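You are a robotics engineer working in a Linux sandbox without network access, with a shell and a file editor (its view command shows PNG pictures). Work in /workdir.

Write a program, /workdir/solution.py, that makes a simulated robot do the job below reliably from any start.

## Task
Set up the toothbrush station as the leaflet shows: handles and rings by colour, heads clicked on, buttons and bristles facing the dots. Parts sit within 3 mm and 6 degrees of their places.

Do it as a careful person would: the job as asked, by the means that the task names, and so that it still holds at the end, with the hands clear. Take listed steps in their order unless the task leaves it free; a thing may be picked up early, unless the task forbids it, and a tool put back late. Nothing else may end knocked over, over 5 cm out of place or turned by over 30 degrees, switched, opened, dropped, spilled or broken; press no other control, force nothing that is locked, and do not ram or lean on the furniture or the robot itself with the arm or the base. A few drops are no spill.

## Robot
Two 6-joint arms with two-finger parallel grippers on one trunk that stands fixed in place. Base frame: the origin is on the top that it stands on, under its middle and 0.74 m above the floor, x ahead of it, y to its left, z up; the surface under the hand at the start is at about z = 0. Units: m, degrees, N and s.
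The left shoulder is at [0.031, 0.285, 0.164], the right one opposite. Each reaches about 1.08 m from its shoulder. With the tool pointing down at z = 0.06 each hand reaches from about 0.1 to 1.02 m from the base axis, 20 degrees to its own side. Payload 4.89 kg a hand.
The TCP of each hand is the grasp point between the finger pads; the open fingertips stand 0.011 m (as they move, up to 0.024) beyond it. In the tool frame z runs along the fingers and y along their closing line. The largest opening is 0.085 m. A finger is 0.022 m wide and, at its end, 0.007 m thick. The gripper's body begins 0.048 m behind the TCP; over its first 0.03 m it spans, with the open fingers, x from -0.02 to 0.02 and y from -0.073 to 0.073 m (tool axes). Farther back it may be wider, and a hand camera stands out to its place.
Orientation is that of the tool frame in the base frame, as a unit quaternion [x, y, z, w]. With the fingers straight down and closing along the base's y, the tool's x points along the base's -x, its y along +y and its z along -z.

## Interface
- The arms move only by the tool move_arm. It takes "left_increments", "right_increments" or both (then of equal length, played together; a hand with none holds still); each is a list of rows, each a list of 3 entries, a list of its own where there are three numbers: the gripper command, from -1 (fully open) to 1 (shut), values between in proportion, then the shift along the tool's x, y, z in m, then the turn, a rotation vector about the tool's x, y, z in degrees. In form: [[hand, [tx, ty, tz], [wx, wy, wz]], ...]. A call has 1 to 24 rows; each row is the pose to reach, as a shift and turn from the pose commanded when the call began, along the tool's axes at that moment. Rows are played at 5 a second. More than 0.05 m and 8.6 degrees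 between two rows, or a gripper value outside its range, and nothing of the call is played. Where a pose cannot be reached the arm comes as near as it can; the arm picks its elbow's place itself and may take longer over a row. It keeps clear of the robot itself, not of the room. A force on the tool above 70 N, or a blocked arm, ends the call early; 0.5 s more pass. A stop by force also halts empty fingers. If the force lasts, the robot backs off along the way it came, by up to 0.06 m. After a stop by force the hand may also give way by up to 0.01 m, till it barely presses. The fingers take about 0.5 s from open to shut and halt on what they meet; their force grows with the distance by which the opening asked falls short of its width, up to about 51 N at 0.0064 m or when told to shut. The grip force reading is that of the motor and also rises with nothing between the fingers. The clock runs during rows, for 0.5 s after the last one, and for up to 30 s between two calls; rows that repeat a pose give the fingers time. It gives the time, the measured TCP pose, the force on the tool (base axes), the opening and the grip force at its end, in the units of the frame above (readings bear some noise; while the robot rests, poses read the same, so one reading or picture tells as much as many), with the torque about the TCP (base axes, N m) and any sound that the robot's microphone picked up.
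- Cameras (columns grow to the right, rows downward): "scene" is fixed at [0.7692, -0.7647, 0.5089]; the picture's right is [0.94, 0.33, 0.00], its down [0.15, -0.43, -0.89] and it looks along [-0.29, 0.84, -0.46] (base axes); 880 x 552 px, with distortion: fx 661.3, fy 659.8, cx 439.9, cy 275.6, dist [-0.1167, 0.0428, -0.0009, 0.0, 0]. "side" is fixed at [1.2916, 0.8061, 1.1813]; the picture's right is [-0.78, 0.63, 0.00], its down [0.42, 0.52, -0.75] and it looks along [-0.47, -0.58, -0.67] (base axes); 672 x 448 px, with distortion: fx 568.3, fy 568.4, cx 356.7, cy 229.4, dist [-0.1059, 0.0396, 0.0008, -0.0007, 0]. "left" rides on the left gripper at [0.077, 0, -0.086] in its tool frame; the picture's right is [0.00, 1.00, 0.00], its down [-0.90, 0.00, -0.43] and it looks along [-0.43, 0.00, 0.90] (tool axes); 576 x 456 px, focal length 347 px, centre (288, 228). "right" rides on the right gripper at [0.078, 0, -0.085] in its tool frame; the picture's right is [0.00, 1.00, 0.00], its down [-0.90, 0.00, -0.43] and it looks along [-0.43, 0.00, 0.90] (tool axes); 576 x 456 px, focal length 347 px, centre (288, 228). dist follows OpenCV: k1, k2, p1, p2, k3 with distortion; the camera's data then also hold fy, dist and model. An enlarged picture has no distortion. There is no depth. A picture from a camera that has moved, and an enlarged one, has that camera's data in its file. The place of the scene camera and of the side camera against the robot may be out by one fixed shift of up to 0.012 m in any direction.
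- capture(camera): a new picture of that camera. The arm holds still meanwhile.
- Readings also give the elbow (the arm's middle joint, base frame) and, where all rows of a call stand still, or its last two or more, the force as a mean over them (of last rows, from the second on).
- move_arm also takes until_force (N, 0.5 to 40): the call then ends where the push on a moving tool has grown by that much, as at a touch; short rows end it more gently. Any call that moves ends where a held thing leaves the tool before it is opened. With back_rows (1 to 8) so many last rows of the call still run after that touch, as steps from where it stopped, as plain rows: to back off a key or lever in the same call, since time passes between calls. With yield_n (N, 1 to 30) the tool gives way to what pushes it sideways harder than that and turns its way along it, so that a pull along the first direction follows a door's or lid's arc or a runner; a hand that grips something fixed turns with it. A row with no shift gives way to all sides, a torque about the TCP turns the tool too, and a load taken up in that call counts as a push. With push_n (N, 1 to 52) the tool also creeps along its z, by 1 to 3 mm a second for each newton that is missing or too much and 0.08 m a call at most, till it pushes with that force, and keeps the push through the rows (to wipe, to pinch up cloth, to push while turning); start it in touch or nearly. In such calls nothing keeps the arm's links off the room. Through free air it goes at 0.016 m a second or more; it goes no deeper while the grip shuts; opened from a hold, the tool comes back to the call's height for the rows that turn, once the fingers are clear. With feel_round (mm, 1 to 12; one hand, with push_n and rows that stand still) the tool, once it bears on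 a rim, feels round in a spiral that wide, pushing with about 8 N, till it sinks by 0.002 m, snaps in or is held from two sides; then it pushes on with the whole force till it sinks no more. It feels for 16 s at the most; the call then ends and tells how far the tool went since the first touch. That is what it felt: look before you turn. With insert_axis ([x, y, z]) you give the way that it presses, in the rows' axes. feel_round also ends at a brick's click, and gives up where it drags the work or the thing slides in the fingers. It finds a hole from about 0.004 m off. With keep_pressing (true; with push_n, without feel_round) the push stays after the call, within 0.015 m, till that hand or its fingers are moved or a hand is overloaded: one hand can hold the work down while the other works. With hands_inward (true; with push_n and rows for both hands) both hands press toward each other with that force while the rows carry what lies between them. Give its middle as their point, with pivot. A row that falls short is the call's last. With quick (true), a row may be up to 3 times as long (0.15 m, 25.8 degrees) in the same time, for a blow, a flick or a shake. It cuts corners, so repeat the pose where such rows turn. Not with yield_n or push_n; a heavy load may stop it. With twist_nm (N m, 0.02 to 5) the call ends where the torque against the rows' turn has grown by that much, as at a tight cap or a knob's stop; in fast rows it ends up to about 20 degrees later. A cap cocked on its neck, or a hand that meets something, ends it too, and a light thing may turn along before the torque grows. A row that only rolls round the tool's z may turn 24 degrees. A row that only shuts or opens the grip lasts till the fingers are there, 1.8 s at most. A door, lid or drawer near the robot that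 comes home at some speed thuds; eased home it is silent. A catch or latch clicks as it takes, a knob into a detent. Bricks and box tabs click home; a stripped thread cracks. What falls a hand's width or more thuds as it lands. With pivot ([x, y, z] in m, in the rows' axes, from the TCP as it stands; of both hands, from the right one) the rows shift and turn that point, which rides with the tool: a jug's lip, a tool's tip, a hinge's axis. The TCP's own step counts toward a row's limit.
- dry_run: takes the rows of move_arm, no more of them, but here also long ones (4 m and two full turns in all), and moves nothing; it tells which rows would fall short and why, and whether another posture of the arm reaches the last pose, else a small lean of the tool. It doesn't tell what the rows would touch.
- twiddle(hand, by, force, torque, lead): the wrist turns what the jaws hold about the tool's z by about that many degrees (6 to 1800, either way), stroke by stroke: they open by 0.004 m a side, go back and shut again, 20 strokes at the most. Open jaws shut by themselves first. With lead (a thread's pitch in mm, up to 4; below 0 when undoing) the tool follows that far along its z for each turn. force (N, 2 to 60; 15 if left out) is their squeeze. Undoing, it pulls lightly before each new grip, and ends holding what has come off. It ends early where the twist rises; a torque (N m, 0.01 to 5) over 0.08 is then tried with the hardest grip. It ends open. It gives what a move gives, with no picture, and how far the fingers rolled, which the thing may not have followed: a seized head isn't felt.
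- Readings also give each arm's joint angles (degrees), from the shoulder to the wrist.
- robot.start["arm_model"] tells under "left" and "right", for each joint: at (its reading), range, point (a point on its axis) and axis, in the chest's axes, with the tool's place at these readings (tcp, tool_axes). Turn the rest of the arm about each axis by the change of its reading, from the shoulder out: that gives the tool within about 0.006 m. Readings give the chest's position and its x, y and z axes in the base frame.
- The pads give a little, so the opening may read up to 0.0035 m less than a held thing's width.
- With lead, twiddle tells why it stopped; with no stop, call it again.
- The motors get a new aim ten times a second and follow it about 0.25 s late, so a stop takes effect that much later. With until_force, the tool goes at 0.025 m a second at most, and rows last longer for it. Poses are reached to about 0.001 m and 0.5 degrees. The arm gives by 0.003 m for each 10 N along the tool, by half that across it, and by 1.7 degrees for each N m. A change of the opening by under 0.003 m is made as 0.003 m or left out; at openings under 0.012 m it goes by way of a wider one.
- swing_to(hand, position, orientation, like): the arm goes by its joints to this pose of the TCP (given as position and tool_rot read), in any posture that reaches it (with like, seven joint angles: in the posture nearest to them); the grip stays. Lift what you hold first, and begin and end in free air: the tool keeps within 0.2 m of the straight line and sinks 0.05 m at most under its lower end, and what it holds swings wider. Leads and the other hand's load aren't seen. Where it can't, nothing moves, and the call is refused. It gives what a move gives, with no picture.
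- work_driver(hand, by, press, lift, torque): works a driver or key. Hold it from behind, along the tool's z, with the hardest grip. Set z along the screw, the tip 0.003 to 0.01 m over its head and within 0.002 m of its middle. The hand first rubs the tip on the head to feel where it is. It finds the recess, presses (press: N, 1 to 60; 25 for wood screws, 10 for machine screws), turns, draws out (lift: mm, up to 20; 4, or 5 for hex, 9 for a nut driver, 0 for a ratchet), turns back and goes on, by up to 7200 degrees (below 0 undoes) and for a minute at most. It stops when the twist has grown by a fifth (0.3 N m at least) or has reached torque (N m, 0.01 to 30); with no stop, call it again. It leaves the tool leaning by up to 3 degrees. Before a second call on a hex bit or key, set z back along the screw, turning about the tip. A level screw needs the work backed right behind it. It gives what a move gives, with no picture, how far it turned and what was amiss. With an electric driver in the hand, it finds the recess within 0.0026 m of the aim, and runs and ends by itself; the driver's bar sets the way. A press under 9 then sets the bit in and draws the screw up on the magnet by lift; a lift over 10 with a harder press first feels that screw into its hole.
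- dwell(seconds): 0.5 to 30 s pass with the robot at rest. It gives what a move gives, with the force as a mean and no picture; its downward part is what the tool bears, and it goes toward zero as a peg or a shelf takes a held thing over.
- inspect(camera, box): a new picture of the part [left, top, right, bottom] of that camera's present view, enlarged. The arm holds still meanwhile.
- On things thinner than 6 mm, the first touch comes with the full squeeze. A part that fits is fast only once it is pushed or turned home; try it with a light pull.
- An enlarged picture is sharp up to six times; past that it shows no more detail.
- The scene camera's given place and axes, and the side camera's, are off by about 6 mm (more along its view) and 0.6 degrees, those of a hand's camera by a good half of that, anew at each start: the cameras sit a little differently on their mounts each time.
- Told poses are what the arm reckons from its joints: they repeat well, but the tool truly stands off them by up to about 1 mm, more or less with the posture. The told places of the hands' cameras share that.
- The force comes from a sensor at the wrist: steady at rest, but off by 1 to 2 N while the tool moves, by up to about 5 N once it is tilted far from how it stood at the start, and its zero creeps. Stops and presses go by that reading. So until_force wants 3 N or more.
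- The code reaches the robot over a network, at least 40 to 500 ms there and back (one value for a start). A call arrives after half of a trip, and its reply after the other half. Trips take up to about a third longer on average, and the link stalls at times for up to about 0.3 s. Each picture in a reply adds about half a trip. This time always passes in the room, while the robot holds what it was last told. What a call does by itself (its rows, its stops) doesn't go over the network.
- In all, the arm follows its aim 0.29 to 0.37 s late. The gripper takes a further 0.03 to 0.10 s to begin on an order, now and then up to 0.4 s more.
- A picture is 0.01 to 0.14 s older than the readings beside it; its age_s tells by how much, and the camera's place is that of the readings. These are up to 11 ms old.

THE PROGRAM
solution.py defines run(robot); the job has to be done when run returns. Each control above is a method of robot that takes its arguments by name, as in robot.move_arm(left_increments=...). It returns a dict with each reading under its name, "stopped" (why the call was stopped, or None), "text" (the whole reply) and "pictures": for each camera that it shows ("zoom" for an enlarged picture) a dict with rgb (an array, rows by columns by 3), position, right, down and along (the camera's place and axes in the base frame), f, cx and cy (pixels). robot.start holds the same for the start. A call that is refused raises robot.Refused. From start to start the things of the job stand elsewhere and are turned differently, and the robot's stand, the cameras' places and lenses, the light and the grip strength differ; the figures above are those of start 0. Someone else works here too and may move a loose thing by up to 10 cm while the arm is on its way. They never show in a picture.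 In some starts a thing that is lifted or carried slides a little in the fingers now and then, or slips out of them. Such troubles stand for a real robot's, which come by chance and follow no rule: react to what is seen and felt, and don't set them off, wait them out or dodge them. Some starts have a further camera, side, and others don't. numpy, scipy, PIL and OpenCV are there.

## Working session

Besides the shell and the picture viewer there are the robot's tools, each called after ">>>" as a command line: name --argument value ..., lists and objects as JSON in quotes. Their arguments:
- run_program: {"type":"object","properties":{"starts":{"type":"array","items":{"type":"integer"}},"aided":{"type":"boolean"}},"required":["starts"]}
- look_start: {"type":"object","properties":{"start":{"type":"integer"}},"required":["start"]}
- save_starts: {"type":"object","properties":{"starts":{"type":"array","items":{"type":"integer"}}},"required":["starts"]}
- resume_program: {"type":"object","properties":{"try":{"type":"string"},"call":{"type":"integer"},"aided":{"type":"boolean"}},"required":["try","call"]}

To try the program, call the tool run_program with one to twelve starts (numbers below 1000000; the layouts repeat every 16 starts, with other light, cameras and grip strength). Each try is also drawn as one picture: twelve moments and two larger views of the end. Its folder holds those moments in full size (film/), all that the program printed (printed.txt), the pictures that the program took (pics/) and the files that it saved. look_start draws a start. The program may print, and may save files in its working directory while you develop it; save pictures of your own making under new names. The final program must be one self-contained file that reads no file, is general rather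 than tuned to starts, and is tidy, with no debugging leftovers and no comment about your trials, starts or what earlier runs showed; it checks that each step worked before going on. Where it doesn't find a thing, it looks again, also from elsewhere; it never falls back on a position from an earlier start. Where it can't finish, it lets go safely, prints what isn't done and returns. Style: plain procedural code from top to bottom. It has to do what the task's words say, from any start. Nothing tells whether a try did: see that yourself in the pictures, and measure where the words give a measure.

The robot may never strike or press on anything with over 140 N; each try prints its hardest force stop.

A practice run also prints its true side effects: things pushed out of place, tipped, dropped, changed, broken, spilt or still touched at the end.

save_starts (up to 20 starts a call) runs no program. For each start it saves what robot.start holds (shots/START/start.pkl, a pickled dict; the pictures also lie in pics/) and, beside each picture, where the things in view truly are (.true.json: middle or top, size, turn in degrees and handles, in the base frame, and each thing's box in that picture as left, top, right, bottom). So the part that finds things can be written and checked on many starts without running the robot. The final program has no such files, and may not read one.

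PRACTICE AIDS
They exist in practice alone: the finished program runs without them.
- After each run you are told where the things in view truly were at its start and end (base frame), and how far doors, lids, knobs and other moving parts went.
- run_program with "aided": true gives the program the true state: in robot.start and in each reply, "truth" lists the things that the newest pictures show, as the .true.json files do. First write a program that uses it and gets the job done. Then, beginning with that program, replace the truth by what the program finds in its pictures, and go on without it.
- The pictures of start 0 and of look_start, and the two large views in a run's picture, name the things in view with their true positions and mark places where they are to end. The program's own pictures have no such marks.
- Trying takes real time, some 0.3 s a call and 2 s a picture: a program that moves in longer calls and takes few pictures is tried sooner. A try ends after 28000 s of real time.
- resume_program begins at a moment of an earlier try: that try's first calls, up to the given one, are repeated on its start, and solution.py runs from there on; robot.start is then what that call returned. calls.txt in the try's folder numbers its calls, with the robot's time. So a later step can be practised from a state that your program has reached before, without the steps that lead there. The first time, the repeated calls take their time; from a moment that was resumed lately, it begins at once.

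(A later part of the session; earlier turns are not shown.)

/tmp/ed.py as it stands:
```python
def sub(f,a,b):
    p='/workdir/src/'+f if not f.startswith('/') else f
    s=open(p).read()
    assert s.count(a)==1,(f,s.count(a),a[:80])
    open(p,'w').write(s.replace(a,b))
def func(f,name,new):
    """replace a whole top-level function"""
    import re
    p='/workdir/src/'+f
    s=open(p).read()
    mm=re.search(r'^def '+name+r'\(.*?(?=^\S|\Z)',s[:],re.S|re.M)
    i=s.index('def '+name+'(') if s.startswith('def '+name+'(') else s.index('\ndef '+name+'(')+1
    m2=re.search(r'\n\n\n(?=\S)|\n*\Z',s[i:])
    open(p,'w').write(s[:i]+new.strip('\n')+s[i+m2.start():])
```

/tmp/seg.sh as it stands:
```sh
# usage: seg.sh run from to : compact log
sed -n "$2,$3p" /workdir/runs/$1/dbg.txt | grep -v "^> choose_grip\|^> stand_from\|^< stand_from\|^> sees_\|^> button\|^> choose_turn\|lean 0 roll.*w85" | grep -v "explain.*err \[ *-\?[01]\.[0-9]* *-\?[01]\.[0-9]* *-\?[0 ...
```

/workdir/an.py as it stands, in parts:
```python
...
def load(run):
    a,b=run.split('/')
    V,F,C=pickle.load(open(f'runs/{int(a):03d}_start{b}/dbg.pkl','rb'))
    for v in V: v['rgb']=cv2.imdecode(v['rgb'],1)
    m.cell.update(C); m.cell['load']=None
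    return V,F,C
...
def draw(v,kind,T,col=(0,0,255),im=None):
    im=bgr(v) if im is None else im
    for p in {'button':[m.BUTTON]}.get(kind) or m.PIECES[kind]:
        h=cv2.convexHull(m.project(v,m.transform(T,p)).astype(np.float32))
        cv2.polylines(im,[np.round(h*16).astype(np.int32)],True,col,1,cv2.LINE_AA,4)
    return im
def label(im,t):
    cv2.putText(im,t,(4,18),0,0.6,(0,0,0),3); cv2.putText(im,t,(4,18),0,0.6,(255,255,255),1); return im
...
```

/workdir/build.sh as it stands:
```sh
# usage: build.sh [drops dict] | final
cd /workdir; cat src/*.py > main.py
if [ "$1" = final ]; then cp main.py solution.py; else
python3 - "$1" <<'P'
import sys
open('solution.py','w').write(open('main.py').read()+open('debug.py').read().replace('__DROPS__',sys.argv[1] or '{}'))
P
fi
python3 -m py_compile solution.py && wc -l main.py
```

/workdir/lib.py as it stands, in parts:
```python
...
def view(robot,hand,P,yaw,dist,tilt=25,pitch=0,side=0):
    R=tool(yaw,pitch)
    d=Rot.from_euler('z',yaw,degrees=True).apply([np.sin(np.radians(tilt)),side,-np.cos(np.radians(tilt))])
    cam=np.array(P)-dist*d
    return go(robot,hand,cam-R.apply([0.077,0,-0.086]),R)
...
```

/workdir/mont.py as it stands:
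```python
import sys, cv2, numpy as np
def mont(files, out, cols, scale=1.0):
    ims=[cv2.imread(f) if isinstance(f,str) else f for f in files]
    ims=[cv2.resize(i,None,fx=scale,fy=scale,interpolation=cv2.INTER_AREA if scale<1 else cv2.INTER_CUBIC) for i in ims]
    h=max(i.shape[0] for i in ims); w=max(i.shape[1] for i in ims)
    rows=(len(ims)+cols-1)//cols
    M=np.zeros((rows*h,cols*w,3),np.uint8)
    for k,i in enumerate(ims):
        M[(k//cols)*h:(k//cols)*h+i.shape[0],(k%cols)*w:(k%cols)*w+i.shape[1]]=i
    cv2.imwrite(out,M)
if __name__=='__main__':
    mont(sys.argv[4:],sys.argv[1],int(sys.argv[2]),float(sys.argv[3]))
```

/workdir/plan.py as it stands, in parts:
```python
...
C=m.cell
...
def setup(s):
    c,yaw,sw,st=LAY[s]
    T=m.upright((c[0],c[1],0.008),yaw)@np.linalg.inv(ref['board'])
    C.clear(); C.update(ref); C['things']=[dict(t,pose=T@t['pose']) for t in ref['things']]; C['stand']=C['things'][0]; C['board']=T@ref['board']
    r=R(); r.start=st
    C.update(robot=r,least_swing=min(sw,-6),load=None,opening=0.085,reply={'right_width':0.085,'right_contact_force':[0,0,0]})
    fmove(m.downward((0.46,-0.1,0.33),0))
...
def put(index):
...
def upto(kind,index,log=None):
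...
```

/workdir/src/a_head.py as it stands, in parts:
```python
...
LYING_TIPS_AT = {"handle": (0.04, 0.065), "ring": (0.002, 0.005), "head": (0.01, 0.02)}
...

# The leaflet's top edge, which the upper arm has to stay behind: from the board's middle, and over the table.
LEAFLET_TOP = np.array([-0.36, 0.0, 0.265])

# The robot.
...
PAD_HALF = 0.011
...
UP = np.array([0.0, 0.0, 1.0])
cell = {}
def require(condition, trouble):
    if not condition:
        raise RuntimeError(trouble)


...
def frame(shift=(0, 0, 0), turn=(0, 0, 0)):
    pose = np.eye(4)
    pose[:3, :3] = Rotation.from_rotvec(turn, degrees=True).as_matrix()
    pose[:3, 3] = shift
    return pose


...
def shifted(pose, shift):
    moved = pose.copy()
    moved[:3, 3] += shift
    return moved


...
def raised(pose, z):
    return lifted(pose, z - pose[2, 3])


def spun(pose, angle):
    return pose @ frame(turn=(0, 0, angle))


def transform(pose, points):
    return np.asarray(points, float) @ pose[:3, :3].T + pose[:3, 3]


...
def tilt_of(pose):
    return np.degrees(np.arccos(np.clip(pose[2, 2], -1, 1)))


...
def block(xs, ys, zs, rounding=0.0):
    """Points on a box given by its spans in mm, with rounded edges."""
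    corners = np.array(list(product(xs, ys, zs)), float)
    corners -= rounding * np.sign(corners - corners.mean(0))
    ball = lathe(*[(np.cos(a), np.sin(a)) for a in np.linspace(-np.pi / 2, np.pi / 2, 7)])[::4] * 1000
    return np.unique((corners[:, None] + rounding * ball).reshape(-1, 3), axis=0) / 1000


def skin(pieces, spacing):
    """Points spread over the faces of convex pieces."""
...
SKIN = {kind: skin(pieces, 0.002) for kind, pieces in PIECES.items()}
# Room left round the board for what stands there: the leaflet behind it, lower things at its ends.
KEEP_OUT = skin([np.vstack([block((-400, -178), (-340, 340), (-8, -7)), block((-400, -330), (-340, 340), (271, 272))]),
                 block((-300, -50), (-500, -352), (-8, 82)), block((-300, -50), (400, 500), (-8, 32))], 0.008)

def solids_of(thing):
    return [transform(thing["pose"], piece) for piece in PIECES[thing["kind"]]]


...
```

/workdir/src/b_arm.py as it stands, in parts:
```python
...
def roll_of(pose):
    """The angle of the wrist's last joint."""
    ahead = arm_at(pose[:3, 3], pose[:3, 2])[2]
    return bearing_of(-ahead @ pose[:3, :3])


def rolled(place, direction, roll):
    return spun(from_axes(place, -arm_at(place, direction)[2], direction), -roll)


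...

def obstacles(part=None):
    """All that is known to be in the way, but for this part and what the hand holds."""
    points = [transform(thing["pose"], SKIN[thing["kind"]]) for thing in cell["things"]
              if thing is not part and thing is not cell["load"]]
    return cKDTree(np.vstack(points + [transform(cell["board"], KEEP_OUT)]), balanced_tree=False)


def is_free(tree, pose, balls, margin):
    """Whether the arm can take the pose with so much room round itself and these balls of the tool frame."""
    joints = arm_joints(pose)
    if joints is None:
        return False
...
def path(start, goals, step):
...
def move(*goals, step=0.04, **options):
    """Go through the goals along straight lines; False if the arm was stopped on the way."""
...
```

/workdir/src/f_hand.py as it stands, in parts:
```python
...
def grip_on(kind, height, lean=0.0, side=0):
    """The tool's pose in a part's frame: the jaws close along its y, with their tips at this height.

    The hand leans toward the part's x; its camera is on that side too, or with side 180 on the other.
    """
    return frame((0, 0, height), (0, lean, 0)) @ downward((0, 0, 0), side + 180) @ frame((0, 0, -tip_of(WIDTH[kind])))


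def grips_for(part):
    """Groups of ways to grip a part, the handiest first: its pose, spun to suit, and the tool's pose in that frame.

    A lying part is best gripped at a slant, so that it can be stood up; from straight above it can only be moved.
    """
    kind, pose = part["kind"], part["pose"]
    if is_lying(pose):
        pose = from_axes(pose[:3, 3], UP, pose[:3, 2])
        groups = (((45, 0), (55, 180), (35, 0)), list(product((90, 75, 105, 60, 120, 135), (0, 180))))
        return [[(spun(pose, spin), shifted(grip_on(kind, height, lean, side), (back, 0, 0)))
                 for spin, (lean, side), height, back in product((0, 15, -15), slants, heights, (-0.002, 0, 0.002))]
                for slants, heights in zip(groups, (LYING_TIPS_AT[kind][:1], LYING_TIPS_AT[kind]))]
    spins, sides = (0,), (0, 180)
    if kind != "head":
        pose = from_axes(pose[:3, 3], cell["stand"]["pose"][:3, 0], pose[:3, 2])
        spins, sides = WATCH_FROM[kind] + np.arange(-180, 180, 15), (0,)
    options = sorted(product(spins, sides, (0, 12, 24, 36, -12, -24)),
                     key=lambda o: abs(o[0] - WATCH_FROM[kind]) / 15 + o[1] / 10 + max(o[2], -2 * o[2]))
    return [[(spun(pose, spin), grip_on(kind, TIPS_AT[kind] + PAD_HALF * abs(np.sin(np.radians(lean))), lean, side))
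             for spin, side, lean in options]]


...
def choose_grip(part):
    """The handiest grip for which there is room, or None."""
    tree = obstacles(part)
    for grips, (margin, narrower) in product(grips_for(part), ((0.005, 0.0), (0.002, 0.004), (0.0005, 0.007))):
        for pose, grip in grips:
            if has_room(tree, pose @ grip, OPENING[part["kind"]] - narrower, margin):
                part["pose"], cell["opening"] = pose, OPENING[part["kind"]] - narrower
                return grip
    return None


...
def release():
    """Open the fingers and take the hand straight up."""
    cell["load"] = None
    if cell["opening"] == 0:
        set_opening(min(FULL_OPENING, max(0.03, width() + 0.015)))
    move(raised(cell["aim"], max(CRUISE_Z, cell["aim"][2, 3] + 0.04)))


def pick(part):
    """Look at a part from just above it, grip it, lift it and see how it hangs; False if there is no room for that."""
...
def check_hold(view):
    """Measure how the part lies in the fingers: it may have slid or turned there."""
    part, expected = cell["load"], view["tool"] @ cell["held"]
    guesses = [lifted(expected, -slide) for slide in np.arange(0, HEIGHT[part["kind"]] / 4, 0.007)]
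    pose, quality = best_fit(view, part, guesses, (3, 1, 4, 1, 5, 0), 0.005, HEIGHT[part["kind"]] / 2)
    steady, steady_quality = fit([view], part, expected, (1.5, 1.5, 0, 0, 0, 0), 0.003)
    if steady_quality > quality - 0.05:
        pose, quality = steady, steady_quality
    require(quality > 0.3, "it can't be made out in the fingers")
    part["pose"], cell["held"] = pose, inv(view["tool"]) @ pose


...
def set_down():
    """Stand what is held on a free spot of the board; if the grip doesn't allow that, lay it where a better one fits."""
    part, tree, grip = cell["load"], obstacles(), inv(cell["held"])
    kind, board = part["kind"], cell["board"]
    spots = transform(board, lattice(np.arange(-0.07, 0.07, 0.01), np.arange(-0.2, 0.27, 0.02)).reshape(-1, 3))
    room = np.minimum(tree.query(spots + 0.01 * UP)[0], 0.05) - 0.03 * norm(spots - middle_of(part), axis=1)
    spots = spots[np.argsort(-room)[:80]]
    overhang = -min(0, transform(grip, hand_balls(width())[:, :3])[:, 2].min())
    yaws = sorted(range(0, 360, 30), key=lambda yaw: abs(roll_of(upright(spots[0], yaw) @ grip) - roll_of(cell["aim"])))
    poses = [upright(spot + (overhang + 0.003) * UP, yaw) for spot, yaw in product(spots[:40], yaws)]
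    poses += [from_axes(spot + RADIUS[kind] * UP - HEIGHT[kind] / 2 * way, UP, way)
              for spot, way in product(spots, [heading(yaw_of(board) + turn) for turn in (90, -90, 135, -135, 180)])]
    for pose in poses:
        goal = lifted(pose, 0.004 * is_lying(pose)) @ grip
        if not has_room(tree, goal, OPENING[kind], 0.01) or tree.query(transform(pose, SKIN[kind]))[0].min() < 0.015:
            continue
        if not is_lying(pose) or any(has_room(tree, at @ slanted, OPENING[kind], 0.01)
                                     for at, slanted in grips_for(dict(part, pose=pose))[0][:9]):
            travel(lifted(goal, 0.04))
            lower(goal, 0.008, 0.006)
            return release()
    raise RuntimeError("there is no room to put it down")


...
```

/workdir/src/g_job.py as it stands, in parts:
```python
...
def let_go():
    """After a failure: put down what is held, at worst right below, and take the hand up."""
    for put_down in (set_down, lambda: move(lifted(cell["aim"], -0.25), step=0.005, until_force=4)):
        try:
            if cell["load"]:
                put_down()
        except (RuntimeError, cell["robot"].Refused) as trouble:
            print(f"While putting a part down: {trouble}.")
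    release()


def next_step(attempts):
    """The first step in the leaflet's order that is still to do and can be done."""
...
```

View /workdir/m1.png

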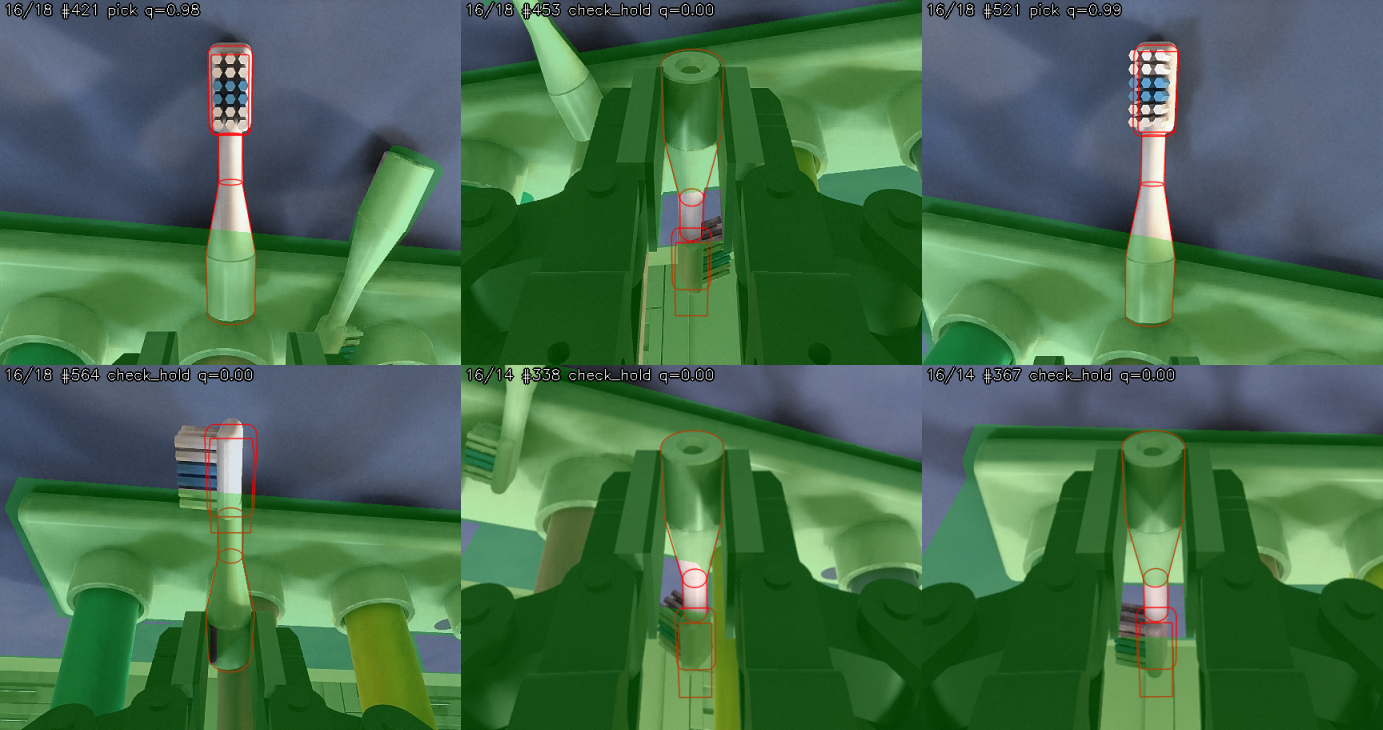

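```bash
cd /workdir && python3 - <<'P'
import sys; sys.path.insert(0,'/tmp')
from ed import *
sub('f_hand.py','''        groups = (((45, 0), (55, 180), (35, 0)), list(product((90, 75, 105, 60, 120, 135), (0, 180))))
        return [[(spun(pose, spin), shifted(grip_on(kind, height, lean, side), (back, 0, 0)))
                 for spin, (lean, side), height, back in product((0, 15, -15), slants, heights, (-0.002, 0, 0.002))]
                for slants, heights in zip(groups, (LYING_TIPS_AT[kind][:1], LYING_TIPS_AT[kind]))]
''','''        slanted = ((45, 0), (55, 180), (35, 0)), LYING_TIPS_AT[kind][:1], (0.0098, 0.0078, 0.0058, 0.0042)
        steep = list(product((90, 75, 105, 60, 120, 135), (0, 180))), LYING_TIPS_AT[kind], (0.005, 0.0025)
        return [[(spun(pose, spin), grip_across(kind, height, depth, *slant))
                 for spin, slant, height, depth in product((0, 15, -15), *group)] for group in (slanted, steep)]
''')
sub('f_hand.py','''def grips_for(part):''','''def grip_across(kind, height, depth, lean, side):
    """The same for a lying part, with the fingertips' lower corner so far past its axis."""
    return shifted(grip_on(kind, height, lean, side), (PAD_HALF * abs(np.cos(np.radians(lean))) - depth, 0, 0))


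def grips_for(part):''')
sub('f_hand.py','grips_for(dict(part, pose=pose))[0][:9]','grips_for(dict(part, pose=pose))[0][:12]')
sub('f_hand.py','''    """Measure how the part lies in the fingers: it may have slid or turned there."""''','''    """Measure how the part lies in the fingers: it may have slid or turned there.

    A head shows no edges against the white stand; there the width of the grip has to vouch for it.
    """''')
sub('f_hand.py','''    require(quality > 0.3, "it can't be made out in the fingers")
    part["pose"], cell["held"] = pose, inv(view["tool"]) @ pose''','''    require(quality > 0.3 or part["kind"] == "head", "it can't be made out in the fingers")
    if quality > 0.3:
        part["pose"], cell["held"] = pose, inv(view["tool"]) @ pose''')
func('b_arm.py','obstacles','''def obstacles(part=None):
    """All that is known to be in the way, but for this part and what the hand holds.

    A part that lies behind the board shows that the leaflet begins only beyond it.
    """
    points = [transform(thing["pose"], SKIN[thing["kind"]]) for thing in cell["things"]
              if thing is not part and thing is not cell["load"]]
    rear = transform(inv(cell["board"]), np.vstack(solids_of(part)))[:, 0].min() if part else 0.0
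    keep_out = KEEP_OUT + (min(0.0, rear - 0.004 - LEAFLET_FOOT), 0, 0)
    return cKDTree(np.vstack(points + [transform(cell["board"], keep_out)]), balanced_tree=False)
''')
sub('a_head.py','''# The leaflet's top edge, which the upper arm has to stay behind: from the board's middle, and over the table.
LEAFLET_TOP = np.array([-0.36, 0.0, 0.265])
''','''# The leaflet, from the board's middle: its foot, and its top edge, which the upper arm has to stay behind.
LEAFLET_FOOT = -0.178
LEAFLET_TOP = np.array([-0.36, 0.0, 0.265])
''')
sub('a_head.py','''KEEP_OUT = skin([np.vstack([block((-400, -178), (-340, 340), (-8, -7)), block((-400, -330), (-340, 340), (271, 272))]),
                 block(''','''KEEP_OUT = skin([np.vstack([block((-400, 1000 * LEAFLET_FOOT), (-340, 340), (-8, -7)),
                            block((-400, -330), (-340, 340), (271, 272))]),
                 block(''')
sub('g_job.py','''    """After a failure: put down what is held, at worst right below, and take the hand up."""''','''    """After a failure: put down what is held, at worst right below, and take the hand up over the board's middle."""''')
sub('g_job.py','''            print(f"While putting a part down: {trouble}.")
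    release()
''','''            print(f"While putting a part down: {trouble}.")
    release()
    roll = np.clip(roll_of(cell["aim"]), -160, 160)
    move(raised(cell["aim"], 0.35), rolled(raised(cell["board"], 0.35)[:3, 3], -UP, roll))
''')
P
bash build.sh; cat > /tmp/t17.py <<'P'
import sys; sys.path.insert(0,'/workdir')
from plan import *
import collections
for s in range(16):
    out=[]
    for dx,y in ((-0.194,0.0),(-0.178,0.1),(-0.19,-0.12),(-0.2,0.05)):
        setup(s); part=upto('ring',1); part['pose']=m.raised(C['board']@m.frame((dx,y,0)),0.0)
        try:
            g=pick(part)
            if g is None: out.append('none'); continue
            o='L%.0f'%(180-m.tilt_of(g)); put(1); out.append(o)
        except RuntimeError as e: out.append('FAIL '+str(e))
    print(s,out)
P
python3 /tmp/t17.py
```

```text
1466 main.py
0 ['L12', 'none', 'L12', 'L12']
1 ['L12', 'none', 'L12', 'L12']
2 ['L12', 'none', 'L12', 'L12']
3 ['L12', 'none', 'L12', 'L12']
4 ['L12', 'none', 'L12', 'L12']
5 ['L12', 'none', 'L12', 'L12']
6 ['L12', 'none', 'L12', 'L12']
7 ['L12', 'none', 'L12', 'L12']
8 ['L12', 'none', 'L36', 'L12']
9 ['L12', 'none', 'L12', 'L12']
10 ['L12', 'none', 'L12', 'L12']
11 ['L12', 'none', 'L12', 'L12']
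12 ['L12', 'none', 'L12', 'L12']
13 ['L12', 'none', 'L12', 'L12']
14 ['L12', 'none', 'L12', 'L12']
15 ['L12', 'none', 'L12', 'L12']
```

```bash
cd /workdir && (timeout 500 python3 plan2.py head 100 2 2>&1 | grep -v " ok[0-3] " | tail -12) & (cd /workdir; timeout 250 python3 plan2.py handle 80 3 2>&1 | grep -v " ok[0-3] " | tail -8; timeout 250 python3 plan2.py ring 150 3 2>&1 | grep -v " ok[0-3] " | tail -8); wait
```

```text
Counter({'ok1': 50, 'ok2': 30})
4 1 [27. 88.] yaw 73 lying push FAIL push there is no room to grip it 10s
5 0 [-11.  66.] yaw 159 lying push[15. -9.]L20 push[31. -8.]L35 pick105 down pick45 down pick0 put ok4 9s
Counter({'ok2': 60, 'ok1': 38, 'FAIL push there is no room to grip it': 1, 'ok4': 1})
13 2 [-10. -62.] yaw -140  push FAIL push there is no room to grip it 4s
8 2 [-50. -30.] yaw -96 lying push FAIL push there is no room to grip it 9s
7 0 [-18. -66.] yaw -130 lying push FAIL push there is no room to grip it 6s
13 1 [ 24. -13.] yaw -127  push FAIL push there is no room to grip it 6s
11 3 [31. 51.] yaw 104 lying push[  0. -32.]L35 push FAIL push there is no room to grip it 15s
Counter({'ok0': 124, 'ok2': 14, 'ok1': 7, 'FAIL push there is no room to grip it': 5})
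```

```bash
cd /workdir && bash build.sh '{"handle":0.15,"ring":0.15,"head":0.3}'
```

```text
1466 main.py
```

>>> run_program --starts '[19,21,22,23,24,18]' --aided true

```text
start 19: the program ran to its end; ended at 1257 s after 594 calls; force stops 0; side effects: none; picture: runs/017_start19/film.png
truly, at the start (base frame, m): charging stand middle [0.537, -0.121, 0.025], turned 91.0 degrees; toothbrush handle middle [0.546, -0.411, 0.084], turned 116.0 degrees; marker ring middle [0.393, -0.152, 0.018], turned 91.0 degrees; toothbrush handle middle [0.436, -0.412, 0.084], turned 51.0 degrees; marker ring middle [0.391, -0.04, 0.018], turned 91.0 degrees; toothbrush handle middle [0.545, -0.336, 0.084], turned 91.0 degrees; marker ring middle [0.393, -0.208, 0.018], turned 91.0 degrees; toothbrush handle middle [0.435, -0.337, 0.084], turned 146.0 degrees; marker ring middle [0.392, -0.096, 0.018], turned 91.0 degrees; brush head middle [0.556, 0.079, 0.047], turned 91.0 degrees; brush head middle [0.555, 0.154, 0.047], turned 91.0 degrees; brush head middle [0.456, 0.078, 0.047], turned 91.0 degrees; brush head middle [0.455, 0.153, 0.047], turned 91.0 degrees; blue work board middle [0.507, -0.121, 0.01], turned 91.0 degrees; blue pyjama top middle [0.291, -0.592, 0.036], its own corners (two of the hem, then the upper outer ends) [[0.296, -0.671, 0.005], [0.286, -0.599, 0.005], [0.389, -0.543, 0.005], [0.214, -0.647, 0.005]], the middle of its top edge [0.312, -0.508, 0.009], 20% lying open; washing tub middle [0.3, -0.595, 0.042], turned 0.0 degrees
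truly, at the end (base frame, m): charging stand middle [0.537, -0.121, 0.025], turned 91.0 degrees; toothbrush handle middle [0.533, -0.211, 0.1], turned 91.0 degrees; marker ring middle [0.532, -0.211, 0.153], turned 116.0 degrees; toothbrush handle middle [0.533, -0.152, 0.1], turned 90.0 degrees; marker ring middle [0.533, -0.152, 0.153], turned 91.0 degrees; toothbrush handle middle [0.533, -0.092, 0.1], turned 91.0 degrees; marker ring middle [0.533, -0.091, 0.153], turned 91.0 degrees; toothbrush handle middle [0.532, -0.032, 0.1], turned 91.0 degrees; marker ring middle [0.531, -0.032, 0.153], turned 91.0 degrees; brush head middle [0.535, -0.092, 0.196], turned 91.0 degrees; brush head middle [0.535, -0.152, 0.196], turned 91.0 degrees; brush head middle [0.534, -0.032, 0.196], turned 91.0 degrees; brush head middle [0.535, -0.211, 0.196], turned 92.0 degrees; blue work board middle [0.507, -0.121, 0.01], turned 91.0 degrees; peg middle [0.425, 0.4, 0.008], turned 80.0 degrees; peg tray middle [0.31, 0.41, 0.015], turned 90.0 degrees
injected drop handle pink at x -0.111
The handle of the pink brush: it slipped out of the fingers.
injected drop handle teal at x -0.026
The handle of the teal brush: it slipped out of the fingers.
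injected drop ring teal at x -0.072
The ring of the teal brush: it slipped out of the fingers.
injected drop head white at x -0.085
The head of the pink brush: it slipped out of the fingers.
injected drop head white at x -0.084
The head of the pink brush: it slipped out of the fingers.
The station is set up.

start 21: the program ran to its end; ended at 798 s after 375 calls; force stops 0; side effects: none; picture: runs/017_start21/film.png
truly, at the start (base frame, m): charging stand middle [0.542, -0.086, 0.025], turned 91.0 degrees; toothbrush handle middle [0.55, -0.375, 0.084], turned 116.0 degrees; marker ring middle [0.397, -0.116, 0.018], turned 91.0 degrees; toothbrush handle middle [0.44, -0.377, 0.084], turned 51.0 degrees; marker ring middle [0.396, -0.004, 0.018], turned 91.0 degrees; toothbrush handle middle [0.549, -0.3, 0.084], turned 91.0 degrees; marker ring middle [0.398, -0.172, 0.018], turned 91.0 degrees; toothbrush handle middle [0.439, -0.302, 0.084], turned 146.0 degrees; marker ring middle [0.396, -0.06, 0.018], turned 91.0 degrees; brush head middle [0.561, 0.115, 0.047], turned 91.0 degrees; brush head middle [0.561, 0.19, 0.047], turned 91.0 degrees; brush head middle [0.461, 0.114, 0.047], turned 91.0 degrees; brush head middle [0.461, 0.189, 0.047], turned 91.0 degrees; blue work board middle [0.512, -0.086, 0.01], turned 91.0 degrees; leaflet middle [0.202, -0.104, 0.133], turned 90.0 degrees; peg middle [0.425, 0.4, 0.008], turned 80.0 degrees
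truly, at the end (base frame, m): charging stand middle [0.542, -0.086, 0.025], turned 91.0 degrees; toothbrush handle middle [0.537, -0.175, 0.1], turned 91.0 degrees; marker ring middle [0.397, -0.116, 0.018], turned 91.0 degrees; toothbrush handle middle [0.537, -0.117, 0.1], turned 92.0 degrees; marker ring middle [0.396, -0.004, 0.018], turned 91.0 degrees; toothbrush handle middle [0.536, -0.056, 0.1], turned 91.0 degrees; marker ring middle [0.408, -0.171, 0.017], turned 98.0 degrees; toothbrush handle middle [0.535, 0.005, 0.1], turned 91.0 degrees; marker ring middle [0.535, 0.004, 0.153], turned 91.0 degrees; brush head middle [0.561, 0.115, 0.047], turned 91.0 degrees; brush head middle [0.561, 0.19, 0.047], turned 91.0 degrees; brush head middle [0.461, 0.114, 0.047], turned 91.0 degrees; brush head middle [0.461, 0.189, 0.047], turned 91.0 degrees; blue work board middle [0.512, -0.086, 0.01], turned 91.0 degrees; leaflet middle [0.203, -0.105, 0.133], turned 90.0 degrees; peg middle [0.425, 0.4, 0.008], turned 80.0 degrees
injected drop ring yellow at x -0.138
The ring of the yellow brush: it slipped out of the fingers.
The ring of the yellow brush: it isn't where it was seen.
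The ring of the yellow brush: it isn't where it was seen.
The ring of the yellow brush: it isn't where it was seen.
The ring of the yellow brush: it isn't where it was seen.
The ring of the yellow brush: it isn't where it was seen.
The ring of the yellow brush: it isn't where it was seen.
The ring of the yellow brush: it isn't where it was seen.
PRACTICE CAP

start 22: the program ran to its end; ended at 985 s after 535 calls; force stops 0; side effects: none; picture: runs/017_start22/film.png
truly, at the start (base frame, m): charging stand middle [0.535, -0.077, 0.025], turned 90.0 degrees; toothbrush handle middle [0.542, -0.367, 0.084], turned 115.0 degrees; marker ring middle [0.39, -0.107, 0.018], turned 90.0 degrees; toothbrush handle middle [0.432, -0.367, 0.084], turned 50.0 degrees; marker ring middle [0.39, 0.005, 0.018], turned 90.0 degrees; toothbrush handle middle [0.542, -0.292, 0.084], turned 90.0 degrees; marker ring middle [0.391, -0.163, 0.018], turned 90.0 degrees; toothbrush handle middle [0.432, -0.292, 0.084], turned 145.0 degrees; marker ring middle [0.39, -0.051, 0.018], turned 90.0 degrees; brush head middle [0.556, 0.123, 0.047], turned 90.0 degrees; brush head middle [0.556, 0.198, 0.047], turned 90.0 degrees; brush head middle [0.456, 0.123, 0.047], turned 90.0 degrees; brush head middle [0.456, 0.198, 0.047], turned 90.0 degrees; blue work board middle [0.505, -0.077, 0.01], turned 90.0 degrees; peg middle [0.425, 0.4, 0.008], turned 80.0 degrees; leaflet middle [0.203, -0.103, 0.133], turned 87.0 degrees
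truly, at the end (base frame, m): charging stand middle [0.535, -0.077, 0.025], turned 90.0 degrees; toothbrush handle middle [0.53, -0.167, 0.1], turned 90.0 degrees; marker ring middle [0.531, -0.167, 0.153], turned 91.0 degrees; toothbrush handle middle [0.53, -0.107, 0.1], turned 91.0 degrees; marker ring middle [0.53, -0.107, 0.153], turned 107.0 degrees; toothbrush handle middle [0.531, -0.047, 0.1], turned 90.0 degrees; marker ring middle [0.531, -0.047, 0.153], turned 135.0 degrees; toothbrush handle middle [0.53, 0.014, 0.1], turned 89.0 degrees; marker ring middle [0.53, 0.014, 0.153], turned 90.0 degrees; brush head middle [0.532, 0.014, 0.196], turned 90.0 degrees; brush head middle [0.532, -0.107, 0.196], turned 91.0 degrees; brush head middle [0.533, -0.047, 0.196], turned 88.0 degrees; brush head middle [0.532, -0.167, 0.196], turned 91.0 degrees; blue work board middle [0.505, -0.077, 0.01], turned 90.0 degrees; peg middle [0.425, 0.4, 0.008], turned 80.0 degrees; peg tray middle [0.31, 0.41, 0.015], turned 90.0 degrees
injected drop ring yellow at x -0.069
The ring of the yellow brush: it slipped out of the fingers.
injected drop ring pink at x -0.085
The ring of the pink brush: it slipped out of the fingers.
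injected drop head white at x -0.085
The head of the purple brush: it slipped out of the fingers.
injected drop head white at x -0.072
The head of the purple brush: it slipped out of the fingers.
The station is set up.

start 23: the program ran to its end; ended at 833 s after 385 calls; force stops 1, the hardest at 70 N; side effects: none; picture: runs/017_start23/film.png
truly, at the start (base frame, m): charging stand middle [0.545, -0.063, 0.025], turned 91.0 degrees; toothbrush handle middle [0.556, -0.353, 0.084], turned 116.0 degrees; marker ring middle [0.401, -0.095, 0.018], turned 91.0 degrees; toothbrush handle middle [0.446, -0.355, 0.084], turned 51.0 degrees; marker ring middle [0.398, 0.017, 0.018], turned 91.0 degrees; toothbrush handle middle [0.555, -0.278, 0.084], turned 91.0 degrees; marker ring middle [0.402, -0.151, 0.018], turned 91.0 degrees; toothbrush handle middle [0.445, -0.28, 0.084], turned 146.0 degrees; marker ring middle [0.399, -0.039, 0.018], turned 91.0 degrees; brush head middle [0.562, 0.138, 0.047], turned 91.0 degrees; brush head middle [0.561, 0.213, 0.047], turned 91.0 degrees; brush head middle [0.462, 0.135, 0.047], turned 91.0 degrees; brush head middle [0.461, 0.21, 0.047], turned 91.0 degrees; blue work board middle [0.515, -0.063, 0.01], turned 91.0 degrees; peg middle [0.425, 0.4, 0.008], turned 80.0 degrees; leaflet middle [0.22, -0.114, 0.133], turned 90.0 degrees
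truly, at the end (base frame, m): charging stand middle [0.547, -0.063, 0.025], turned 91.0 degrees; toothbrush handle middle [0.543, -0.153, 0.1], turned 92.0 degrees; marker ring middle [0.401, -0.095, 0.018], turned 91.0 degrees; toothbrush handle middle [0.542, -0.093, 0.1], turned 93.0 degrees; marker ring middle [0.398, 0.017, 0.018], turned 91.0 degrees; toothbrush handle middle [0.541, -0.033, 0.1], turned 91.0 degrees; marker ring middle [0.497, -0.025, 0.012], turned 84.0 degrees; toothbrush handle middle [0.54, 0.027, 0.1], turned 91.0 degrees; marker ring middle [0.54, 0.027, 0.153], turned 90.0 degrees; brush head middle [0.563, 0.138, 0.047], turned 91.0 degrees; brush head middle [0.561, 0.213, 0.047], turned 91.0 degrees; brush head middle [0.463, 0.135, 0.047], turned 91.0 degrees; brush head middle [0.461, 0.21, 0.047], turned 91.0 degrees; blue work board middle [0.515, -0.063, 0.01], turned 91.0 degrees; leaflet middle [0.22, -0.114, 0.133], turned 90.0 degrees; peg middle [0.425, 0.4, 0.008], turned 80.0 degrees
injected drop ring yellow at x -0.055
The ring of the yellow brush: it slipped out of the fingers.
The ring of the yellow brush: the fingers didn't close on it as they should.
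The ring of the yellow brush: the fingers didn't close on it as they should.
The ring of the yellow brush: there is no room to grip it.
The ring of the yellow brush: there is no room to grip it.
The ring of the yellow brush: there is no room to grip it.
The ring of the yellow brush: there is no room to grip it.
The ring of the yellow brush: the fingers didn't close on it as they should.
PRACTICE CAP

start 24: the program ran to its end; ended at 1002 s after 549 calls; force stops 0; side effects: none; picture: runs/017_start24/film.png
truly, at the start (base frame, m): charging stand middle [0.544, -0.112, 0.025], turned 93.0 degrees; toothbrush handle middle [0.562, -0.402, 0.084], turned 118.0 degrees; marker ring middle [0.4, -0.148, 0.018], turned 93.0 degrees; toothbrush handle middle [0.452, -0.407, 0.084], turned 53.0 degrees; marker ring middle [0.395, -0.036, 0.018], turned 93.0 degrees; toothbrush handle middle [0.558, -0.327, 0.084], turned 93.0 degrees; marker ring middle [0.403, -0.204, 0.018], turned 93.0 degrees; toothbrush handle middle [0.449, -0.332, 0.084], turned 148.0 degrees; marker ring middle [0.398, -0.092, 0.018], turned 93.0 degrees; brush head middle [0.557, 0.088, 0.047], turned 93.0 degrees; brush head middle [0.553, 0.163, 0.047], turned 93.0 degrees; brush head middle [0.457, 0.084, 0.047], turned 93.0 degrees; brush head middle [0.454, 0.159, 0.047], turned 93.0 degrees; leaflet middle [0.219, -0.149, 0.133], turned 91.0 degrees; blue work board middle [0.514, -0.114, 0.01], turned 93.0 degrees; blue pyjama top middle [0.291, -0.592, 0.036], its own corners (two of the hem, then the upper outer ends) [[0.296, -0.671, 0.005], [0.286, -0.599, 0.005], [0.389, -0.543, 0.005], [0.214, -0.647, 0.005]], the middle of its top edge [0.312, -0.508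, 0.009], 20% lying open
truly, at the end (base frame, m): charging stand middle [0.544, -0.112, 0.025], turned 93.0 degrees; toothbrush handle middle [0.544, -0.203, 0.1], turned 94.0 degrees; marker ring middle [0.544, -0.203, 0.153], turned 94.0 degrees; toothbrush handle middle [0.54, -0.142, 0.1], turned 93.0 degrees; marker ring middle [0.54, -0.143, 0.153], turned 93.0 degrees; toothbrush handle middle [0.539, -0.082, 0.1], turned 92.0 degrees; marker ring middle [0.539, -0.082, 0.153], turned -35.0 degrees; toothbrush handle middle [0.535, -0.024, 0.1], turned 93.0 degrees; marker ring middle [0.536, -0.023, 0.153], turned 93.0 degrees; brush head middle [0.541, -0.082, 0.197], turned 92.0 degrees; brush head middle [0.542, -0.142, 0.196], turned 93.0 degrees; brush head middle [0.546, -0.203, 0.196], turned 92.0 degrees; brush head middle [0.537, -0.023, 0.196], turned 92.0 degrees; blue work board middle [0.514, -0.114, 0.01], turned 93.0 degrees; peg middle [0.425, 0.4, 0.008], turned 80.0 degrees; peg tray middle [0.31, 0.41, 0.015], turned 90.0 degrees
injected drop ring yellow at x -0.133
The ring of the yellow brush: it slipped out of the fingers.
injected drop head white at x -0.076
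The head of the purple brush: it slipped out of the fingers.
injected drop head white at x -0.085
The head of the purple brush: it slipped out of the fingers.
The station is set up.

start 18: the program ran to its end; ended at 1479 s after 734 calls; force stops 0; side effects: none; picture: runs/017_start18/film.png
truly, at the start (base frame, m): charging stand middle [0.525, -0.128, 0.025], turned 90.0 degrees; toothbrush handle middle [0.53, -0.418, 0.084], turned 115.0 degrees; marker ring middle [0.38, -0.157, 0.018], turned 90.0 degrees; toothbrush handle middle [0.42, -0.418, 0.084], turned 50.0 degrees; marker ring middle [0.38, -0.045, 0.018], turned 90.0 degrees; toothbrush handle middle [0.53, -0.343, 0.084], turned 90.0 degrees; marker ring middle [0.38, -0.213, 0.018], turned 90.0 degrees; toothbrush handle middle [0.42, -0.343, 0.084], turned 145.0 degrees; marker ring middle [0.38, -0.101, 0.018], turned 90.0 degrees; brush head middle [0.547, 0.072, 0.047], turned 90.0 degrees; brush head middle [0.547, 0.147, 0.047], turned 90.0 degrees; brush head middle [0.447, 0.072, 0.047], turned 90.0 degrees; brush head middle [0.447, 0.147, 0.047], turned 90.0 degrees; blue work board middle [0.495, -0.128, 0.01], turned 90.0 degrees; blue pyjama top middle [0.291, -0.592, 0.036], its own corners (two of the hem, then the upper outer ends) [[0.296, -0.671, 0.005], [0.286, -0.599, 0.005], [0.389, -0.543, 0.005], [0.214, -0.647, 0.005]], the middle of its top edge [0.312, -0.508, 0.009], 20% lying open; washing tub middle [0.3, -0.595, 0.042], turned 0.0 degrees
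truly, at the end (base frame, m): charging stand middle [0.525, -0.128, 0.025], turned 90.0 degrees; toothbrush handle middle [0.519, -0.219, 0.1], turned 90.0 degrees; marker ring middle [0.52, -0.219, 0.153], turned 164.0 degrees; toothbrush handle middle [0.519, -0.158, 0.1], turned 90.0 degrees; marker ring middle [0.518, -0.157, 0.153], turned 90.0 degrees; toothbrush handle middle [0.52, -0.099, 0.1], turned 90.0 degrees; marker ring middle [0.521, -0.098, 0.153], turned 131.0 degrees; toothbrush handle middle [0.52, -0.039, 0.1], turned 90.0 degrees; marker ring middle [0.52, -0.039, 0.153], turned 90.0 degrees; brush head middle [0.521, -0.219, 0.196], turned 90.0 degrees; brush head middle [0.521, -0.158, 0.196], turned 89.0 degrees; brush head middle [0.522, -0.099, 0.196], turned 88.0 degrees; brush head middle [0.522, -0.039, 0.196], turned 89.0 degrees; blue work board middle [0.495, -0.128, 0.01], turned 90.0 degrees; peg middle [0.425, 0.4, 0.008], turned 80.0 degrees; peg tray middle [0.31, 0.41, 0.015], turned 90.0 degrees
injected drop handle pink at x -0.135
The handle of the pink brush: it slipped out of the fingers.
The handle of the pink brush: it isn't where it was seen.
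injected drop handle teal at x -0.085
The handle of the teal brush: it slipped out of the fingers.
injected drop ring purple at x -0.084
The ring of the purple brush: it slipped out of the fingers.
injected drop ring teal at x -0.059
The ring of the teal brush: it slipped out of the fingers.
injected drop head white at x -0.085
The head of the purple brush: it slipped out of the fingers.
injected drop head white at x -0.07
The head of the purple brush: it slipped out of the fingers.
The station is set up.
```

```bash
cd /workdir; n=$(grep -n INJECTED runs/017_start21/dbg.txt | head -1 | cut -d: -f1); bash /tmp/seg.sh 017_start21 $n $((n+75)) 190 | grep -v "^  t.*w85\|sees_h\|handle\|head" | head -40; echo ======; n=$(grep -n INJECTED runs/017_start23/dbg.txt | head -1 | cut -d: -f1); bash /tmp/seg.sh 017_start23 $n $((n+400)) 190 | grep "yellow\|LET GO\|choose_grip\|push_clear\|w[0-3]" | grep -v "handle" | head -42
```

```text
** INJECTED DROP ring yellow
  t453 [ 417.6 -128.7   99.2] lean 0 roll -69 sw 22 F[-0.8, 0.0, 0.4] w60.1  
!! LET GO it slipped out of the fingers
> let_go cpu 13
  t454 [ 417.6 -128.8   99.2] lean 0 roll -69 sw 22 F[-0.9, -0.3, 0.6] w75.6  
  t456 [ 417.6 -128.7  280. ] lean 0 roll -69 sw 22 F[-0.1, 0.2, -0.2] w76.0  
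  t458 [510.5 -85.3 349.5] lean 0 roll -69 sw 23 F[-0.5, 0.5, 0.5] w76.0  
> do_step ring 2 1 cpu 13
> survey 180 cpu 13
  explain v52 ring yellow n=294 score=0.76 [408.8 -170.8 14.0] yaw 0.7 tilt 0.0 | err [0.8 0.2 1. ] dyaw -7.3 tilt 45
> finish_ring 2 cpu 16
< finish_ring False
> look_closer cpu 16
  explain v55 ring yellow n=7906 score=0.83 [408.7 -171.3 14.0] yaw 0.4 tilt 0.0 | err [ 0.7 -0.3  1. ] dyaw -7.6 tilt 45
< look_closer 
> pick cpu 16
< choose_grip [0.0 -0.0 25.9] yaw -0.0 tilt 180.0
  t503 [ 408.2 -171.4   62.5] lean 0 roll 1 sw 17 F[-0.5, 0.0, 0.6] w34.4  
  best#140 pick v[56] ring yellow q=0.19 [411.3 -170.9 14.0] yaw -164.3 tilt 0.0 d=[-2.6  0.4 -0. ] r=[ 0.  0. -0.] | err [3.3 0.1 1. ] dyaw -172.3 tilt 45 [0.19]
!! FAIL pick it isn't where it was seen
!! LET GO it isn't where it was seen
> let_go cpu 16
  t506 [ 408.4 -170.9  279.8] lean 0 roll 2 sw 17 F[-0.2, 0.1, -0.1] w34.4  
  t508 [511.4 -85.7 349.7] lean 0 roll 2 sw 23 F[-0.7, -0.1, 0.3] w34.4  
> do_step ring 2 2 cpu 16
> survey 180 cpu 16
  t511 [457.2 153.5 329.9] lean 0 roll 44 sw 44 F[-0.3, 0.1, 0.7] w84.8  
  t513 [458.1  33.7 329.7] lean 0 roll 35 sw 36 F[-0.4, 0.4, -0.4] w84.8  
  t516 [458.5 -86.3 330.2] lean 0 roll 24 sw 25 F[-0.2, 0.7, 0.5] w84.8  
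  t518 [ 460.1 -206.3  331. ] lean 0 roll 10 sw 11 F[0.1, 0.5, 0.1] w84.8  
  t520 [ 460.6 -326.7  330.3] lean 0 roll -6 sw -6 F[-0.6, 0.4, 0.4] w84.8  
  explain v61 ring yellow n=291 score=0.77 [408.7 -170.9 14.0] yaw 0.5 tilt 0.0 | err [0.7 0.1 1. ] dyaw -7.5 tilt 45
> finish_ring 2 cpu 18
  t528 [608.1 -66.5 283.4] lean 0 roll -152 sw 21 F[-0.1, 0.0, 0.8] w84.8  
  t529 [614.8 -55.2 280.8] lean 0 roll -159 sw 22 F[-0.3, 0.2, 0.0] w84.8  
< finish_ring False
> look_closer cpu 19
  t535 [482.7 -76.2 280.3] lean 0 roll 18 sw 25 F[0.2, 0.2, 0.5] w84.8  
  t539 [407.8 -88.2 280. ] lean 0 roll 117 sw 28 F[-0.3, 0.5, 0.6] w84.8  
  t545 [ 409.6 -246.7  279.8] lean 0 roll -77 sw 6 F[-0.2, 0.3, 0.4] w84.8  
======
** INJECTED DROP ring yellow
!! LET GO it slipped out of the fingers
  explain v51 ring yellow n=229 score=0.52 [484.7 -34.8 14.0] yaw 1.3 tilt 0.0 | err [0.7 0.2 6. ] dyaw 0.3 tilt 0
  explain v50 ring yellow n=192 score=0.52 [484.7 -34.8 14.0] yaw 1.3 tilt 0.0 | err [0.7 0.2 6. ] dyaw 0.3 tilt 0
  explain v49 ring yellow n=185 score=0.52 [484.7 -34.8 14.0] yaw 1.3 tilt 0.0 | err [0.7 0.2 6. ] dyaw 0.3 tilt 0
  explain v48 ring yellow n=170 score=0.52 [484.7 -34.8 14.0] yaw 1.3 tilt 0.0 | err [0.7 0.2 6. ] dyaw 0.3 tilt 0
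  explain v47 ring yellow n=151 score=0.52 [484.7 -34.8 14.0] yaw 1.3 tilt 0.0 | err [0.7 0.2 6. ] dyaw 0.3 tilt 0
< choose_grip [9.9 -0.0 28.2] yaw -0.0 tilt 156.0
  t501 [475.3 -35.1  58.3] lean 24 roll 31 sw 35 F[-1.2, -1.1, 0.0] w34.4  
  best#152 pick v[55] ring yellow q=0.89 [484.6 -34.6 8.0] yaw -178.7 tilt 0.0 d=[ 0.2 -0.2  0. ] r=[0. 0. 0.] | err [0.6 0.4 0. ] dyaw -179.7 tilt 0 [0.89]
  t503 [475.3 -35.1  58.5] lean 24 roll 31 sw 35 F[-1.2, -1.0, -0.2] w34.4  
  t505 [474.1 -34.9  36.1] lean 24 roll 31 sw 35 F[-1.3, -0.9, 0.0] w34.4 {'until_force': 6} 
  t506 [474.1 -34.9  36.2] lean 24 roll 31 sw 35 F[-1.6, -0.9, -0.2] w34.4  
  t507 [475.4 -35.3  36.3] lean 24 roll 31 sw 35 F[-1.3, -1.1, -0.3] w34.4  
  t509 [475.4 -35.3  36.3] lean 24 roll 31 sw 35 F[-1.3, -0.6, -0.6] w34.4  
  t510 [475.  -34.5  36.2] lean 24 roll 31 sw 35 F[-1.1, -0.8, -0.3] w34.4  
  t512 [473.3 -33.9  38.3] lean 24 roll 31 sw 35 F[-4.0, -1.0, 5.1] w0.0  
!! LET GO the fingers didn't close on it as they should
  t514 [473.2 -34.1  38.4] lean 24 roll 31 sw 35 F[-0.8, -0.9, -0.9] w30.0  
  t516 [473.7 -34.  280.2] lean 24 roll 31 sw 35 F[-1.1, -1.0, -0.7] w30.0  
  t518 [513.9 -63.3 350.4] lean 0 roll 31 sw 25 F[-1.0, 0.1, 0.8] w30.0  
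< choose_grip [9.9 -0.0 28.2] yaw -0.0 tilt 156.0
  t562 [480.6 -34.3  58.8] lean 24 roll 31 sw 34 F[-1.6, -0.7, -0.5] w27.2  
  best#173 pick v[64] ring yellow q=0.98 [489.9 -34.3 8.0] yaw -178.7 tilt 0.0 d=[ 0.6 -0.   0. ] r=[ 0.  0. -0.] | err [-0.1 -0.3  0. ] dyaw -179.7 tilt 0 [0.98]
  t564 [479.6 -33.8  59. ] lean 24 roll 31 sw 34 F[-1.3, -0.9, -0.4] w27.2  
  t566 [479.5 -34.4  36.6] lean 24 roll 31 sw 34 F[-1.4, -0.4, -0.4] w27.2 {'until_force': 6} 
  t567 [480.6 -34.8  36.5] lean 24 roll 31 sw 34 F[-1.4, -0.6, -0.5] w27.2  
  t568 [479.7 -34.6  36.4] lean 24 roll 31 sw 34 F[-1.0, -0.6, -0.5] w27.2  
  t570 [478.7 -34.1  39.6] lean 24 roll 31 sw 34 F[-2.9, -0.2, 5.3] w0.0  ['stops so far: 1, the hardest at 70 N', 'the force on the tool passed its limit at 70 N (the reading']
!! LET GO the fingers didn't close on it as they should
  t571 [478.6 -34.1  39.7] lean 24 roll 31 sw 35 F[-1.3, -0.6, -0.4] w30.0  
  t574 [478.4 -33.6 280. ] lean 24 roll 31 sw 35 F[-1.2, -0.5, -1.0] w30.0  
  t576 [514.1 -63.  350.6] lean 0 roll 31 sw 25 F[-1.2, 0.6, 0.6] w30.0  
  explain v69 ring yellow n=259 score=0.56 [493.0 -33.4 14.0] yaw 1.2 tilt 0.0 | err [ 1.  -0.4  6. ] dyaw -3.8 tilt 0
  explain v65 ring yellow n=220 score=0.56 [493.0 -33.4 14.0] yaw 1.2 tilt 0.0 | err [ 1.  -0.4  6. ] dyaw -3.8 tilt 0
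  explain v68 ring yellow n=217 score=0.56 [493.0 -33.4 14.0] yaw 1.2 tilt 0.0 | err [ 1.  -0.4  6. ] dyaw -3.8 tilt 0
  explain v67 ring yellow n=210 score=0.56 [493.0 -33.4 14.0] yaw 1.2 tilt 0.0 | err [ 1.  -0.4  6. ] dyaw -3.8 tilt 0
  explain v66 ring yellow n=202 score=0.56 [493.0 -33.4 14.0] yaw 1.2 tilt 0.0 | err [ 1.  -0.4  6. ] dyaw -3.8 tilt 0
> push_clear cpu 24
!! LET GO there is no room to grip it
  explain v77 ring yellow n=252 score=0.61 [493.1 -33.5 14.0] yaw 1.2 tilt 0.0 | err [ 1.1 -0.5  6. ] dyaw -3.8 tilt 0
> push_clear cpu 33
```

```bash
cd /workdir && python3 - <<'P'
from an import *
ims=[]
V,F,C=load('17/21')
for j in (54,55,56): ims.append(label(draw(V[j],'ring',F[140][3]),f'21 v{j}'))
V,F,C=load('17/23')
for j in (53,54,55): ims.append(label(draw(V[j],'ring',F[152][7]),f'23 v{j}'))
mont(ims,'m1.png',3,0.8)
P
```

```text
(no output)
```

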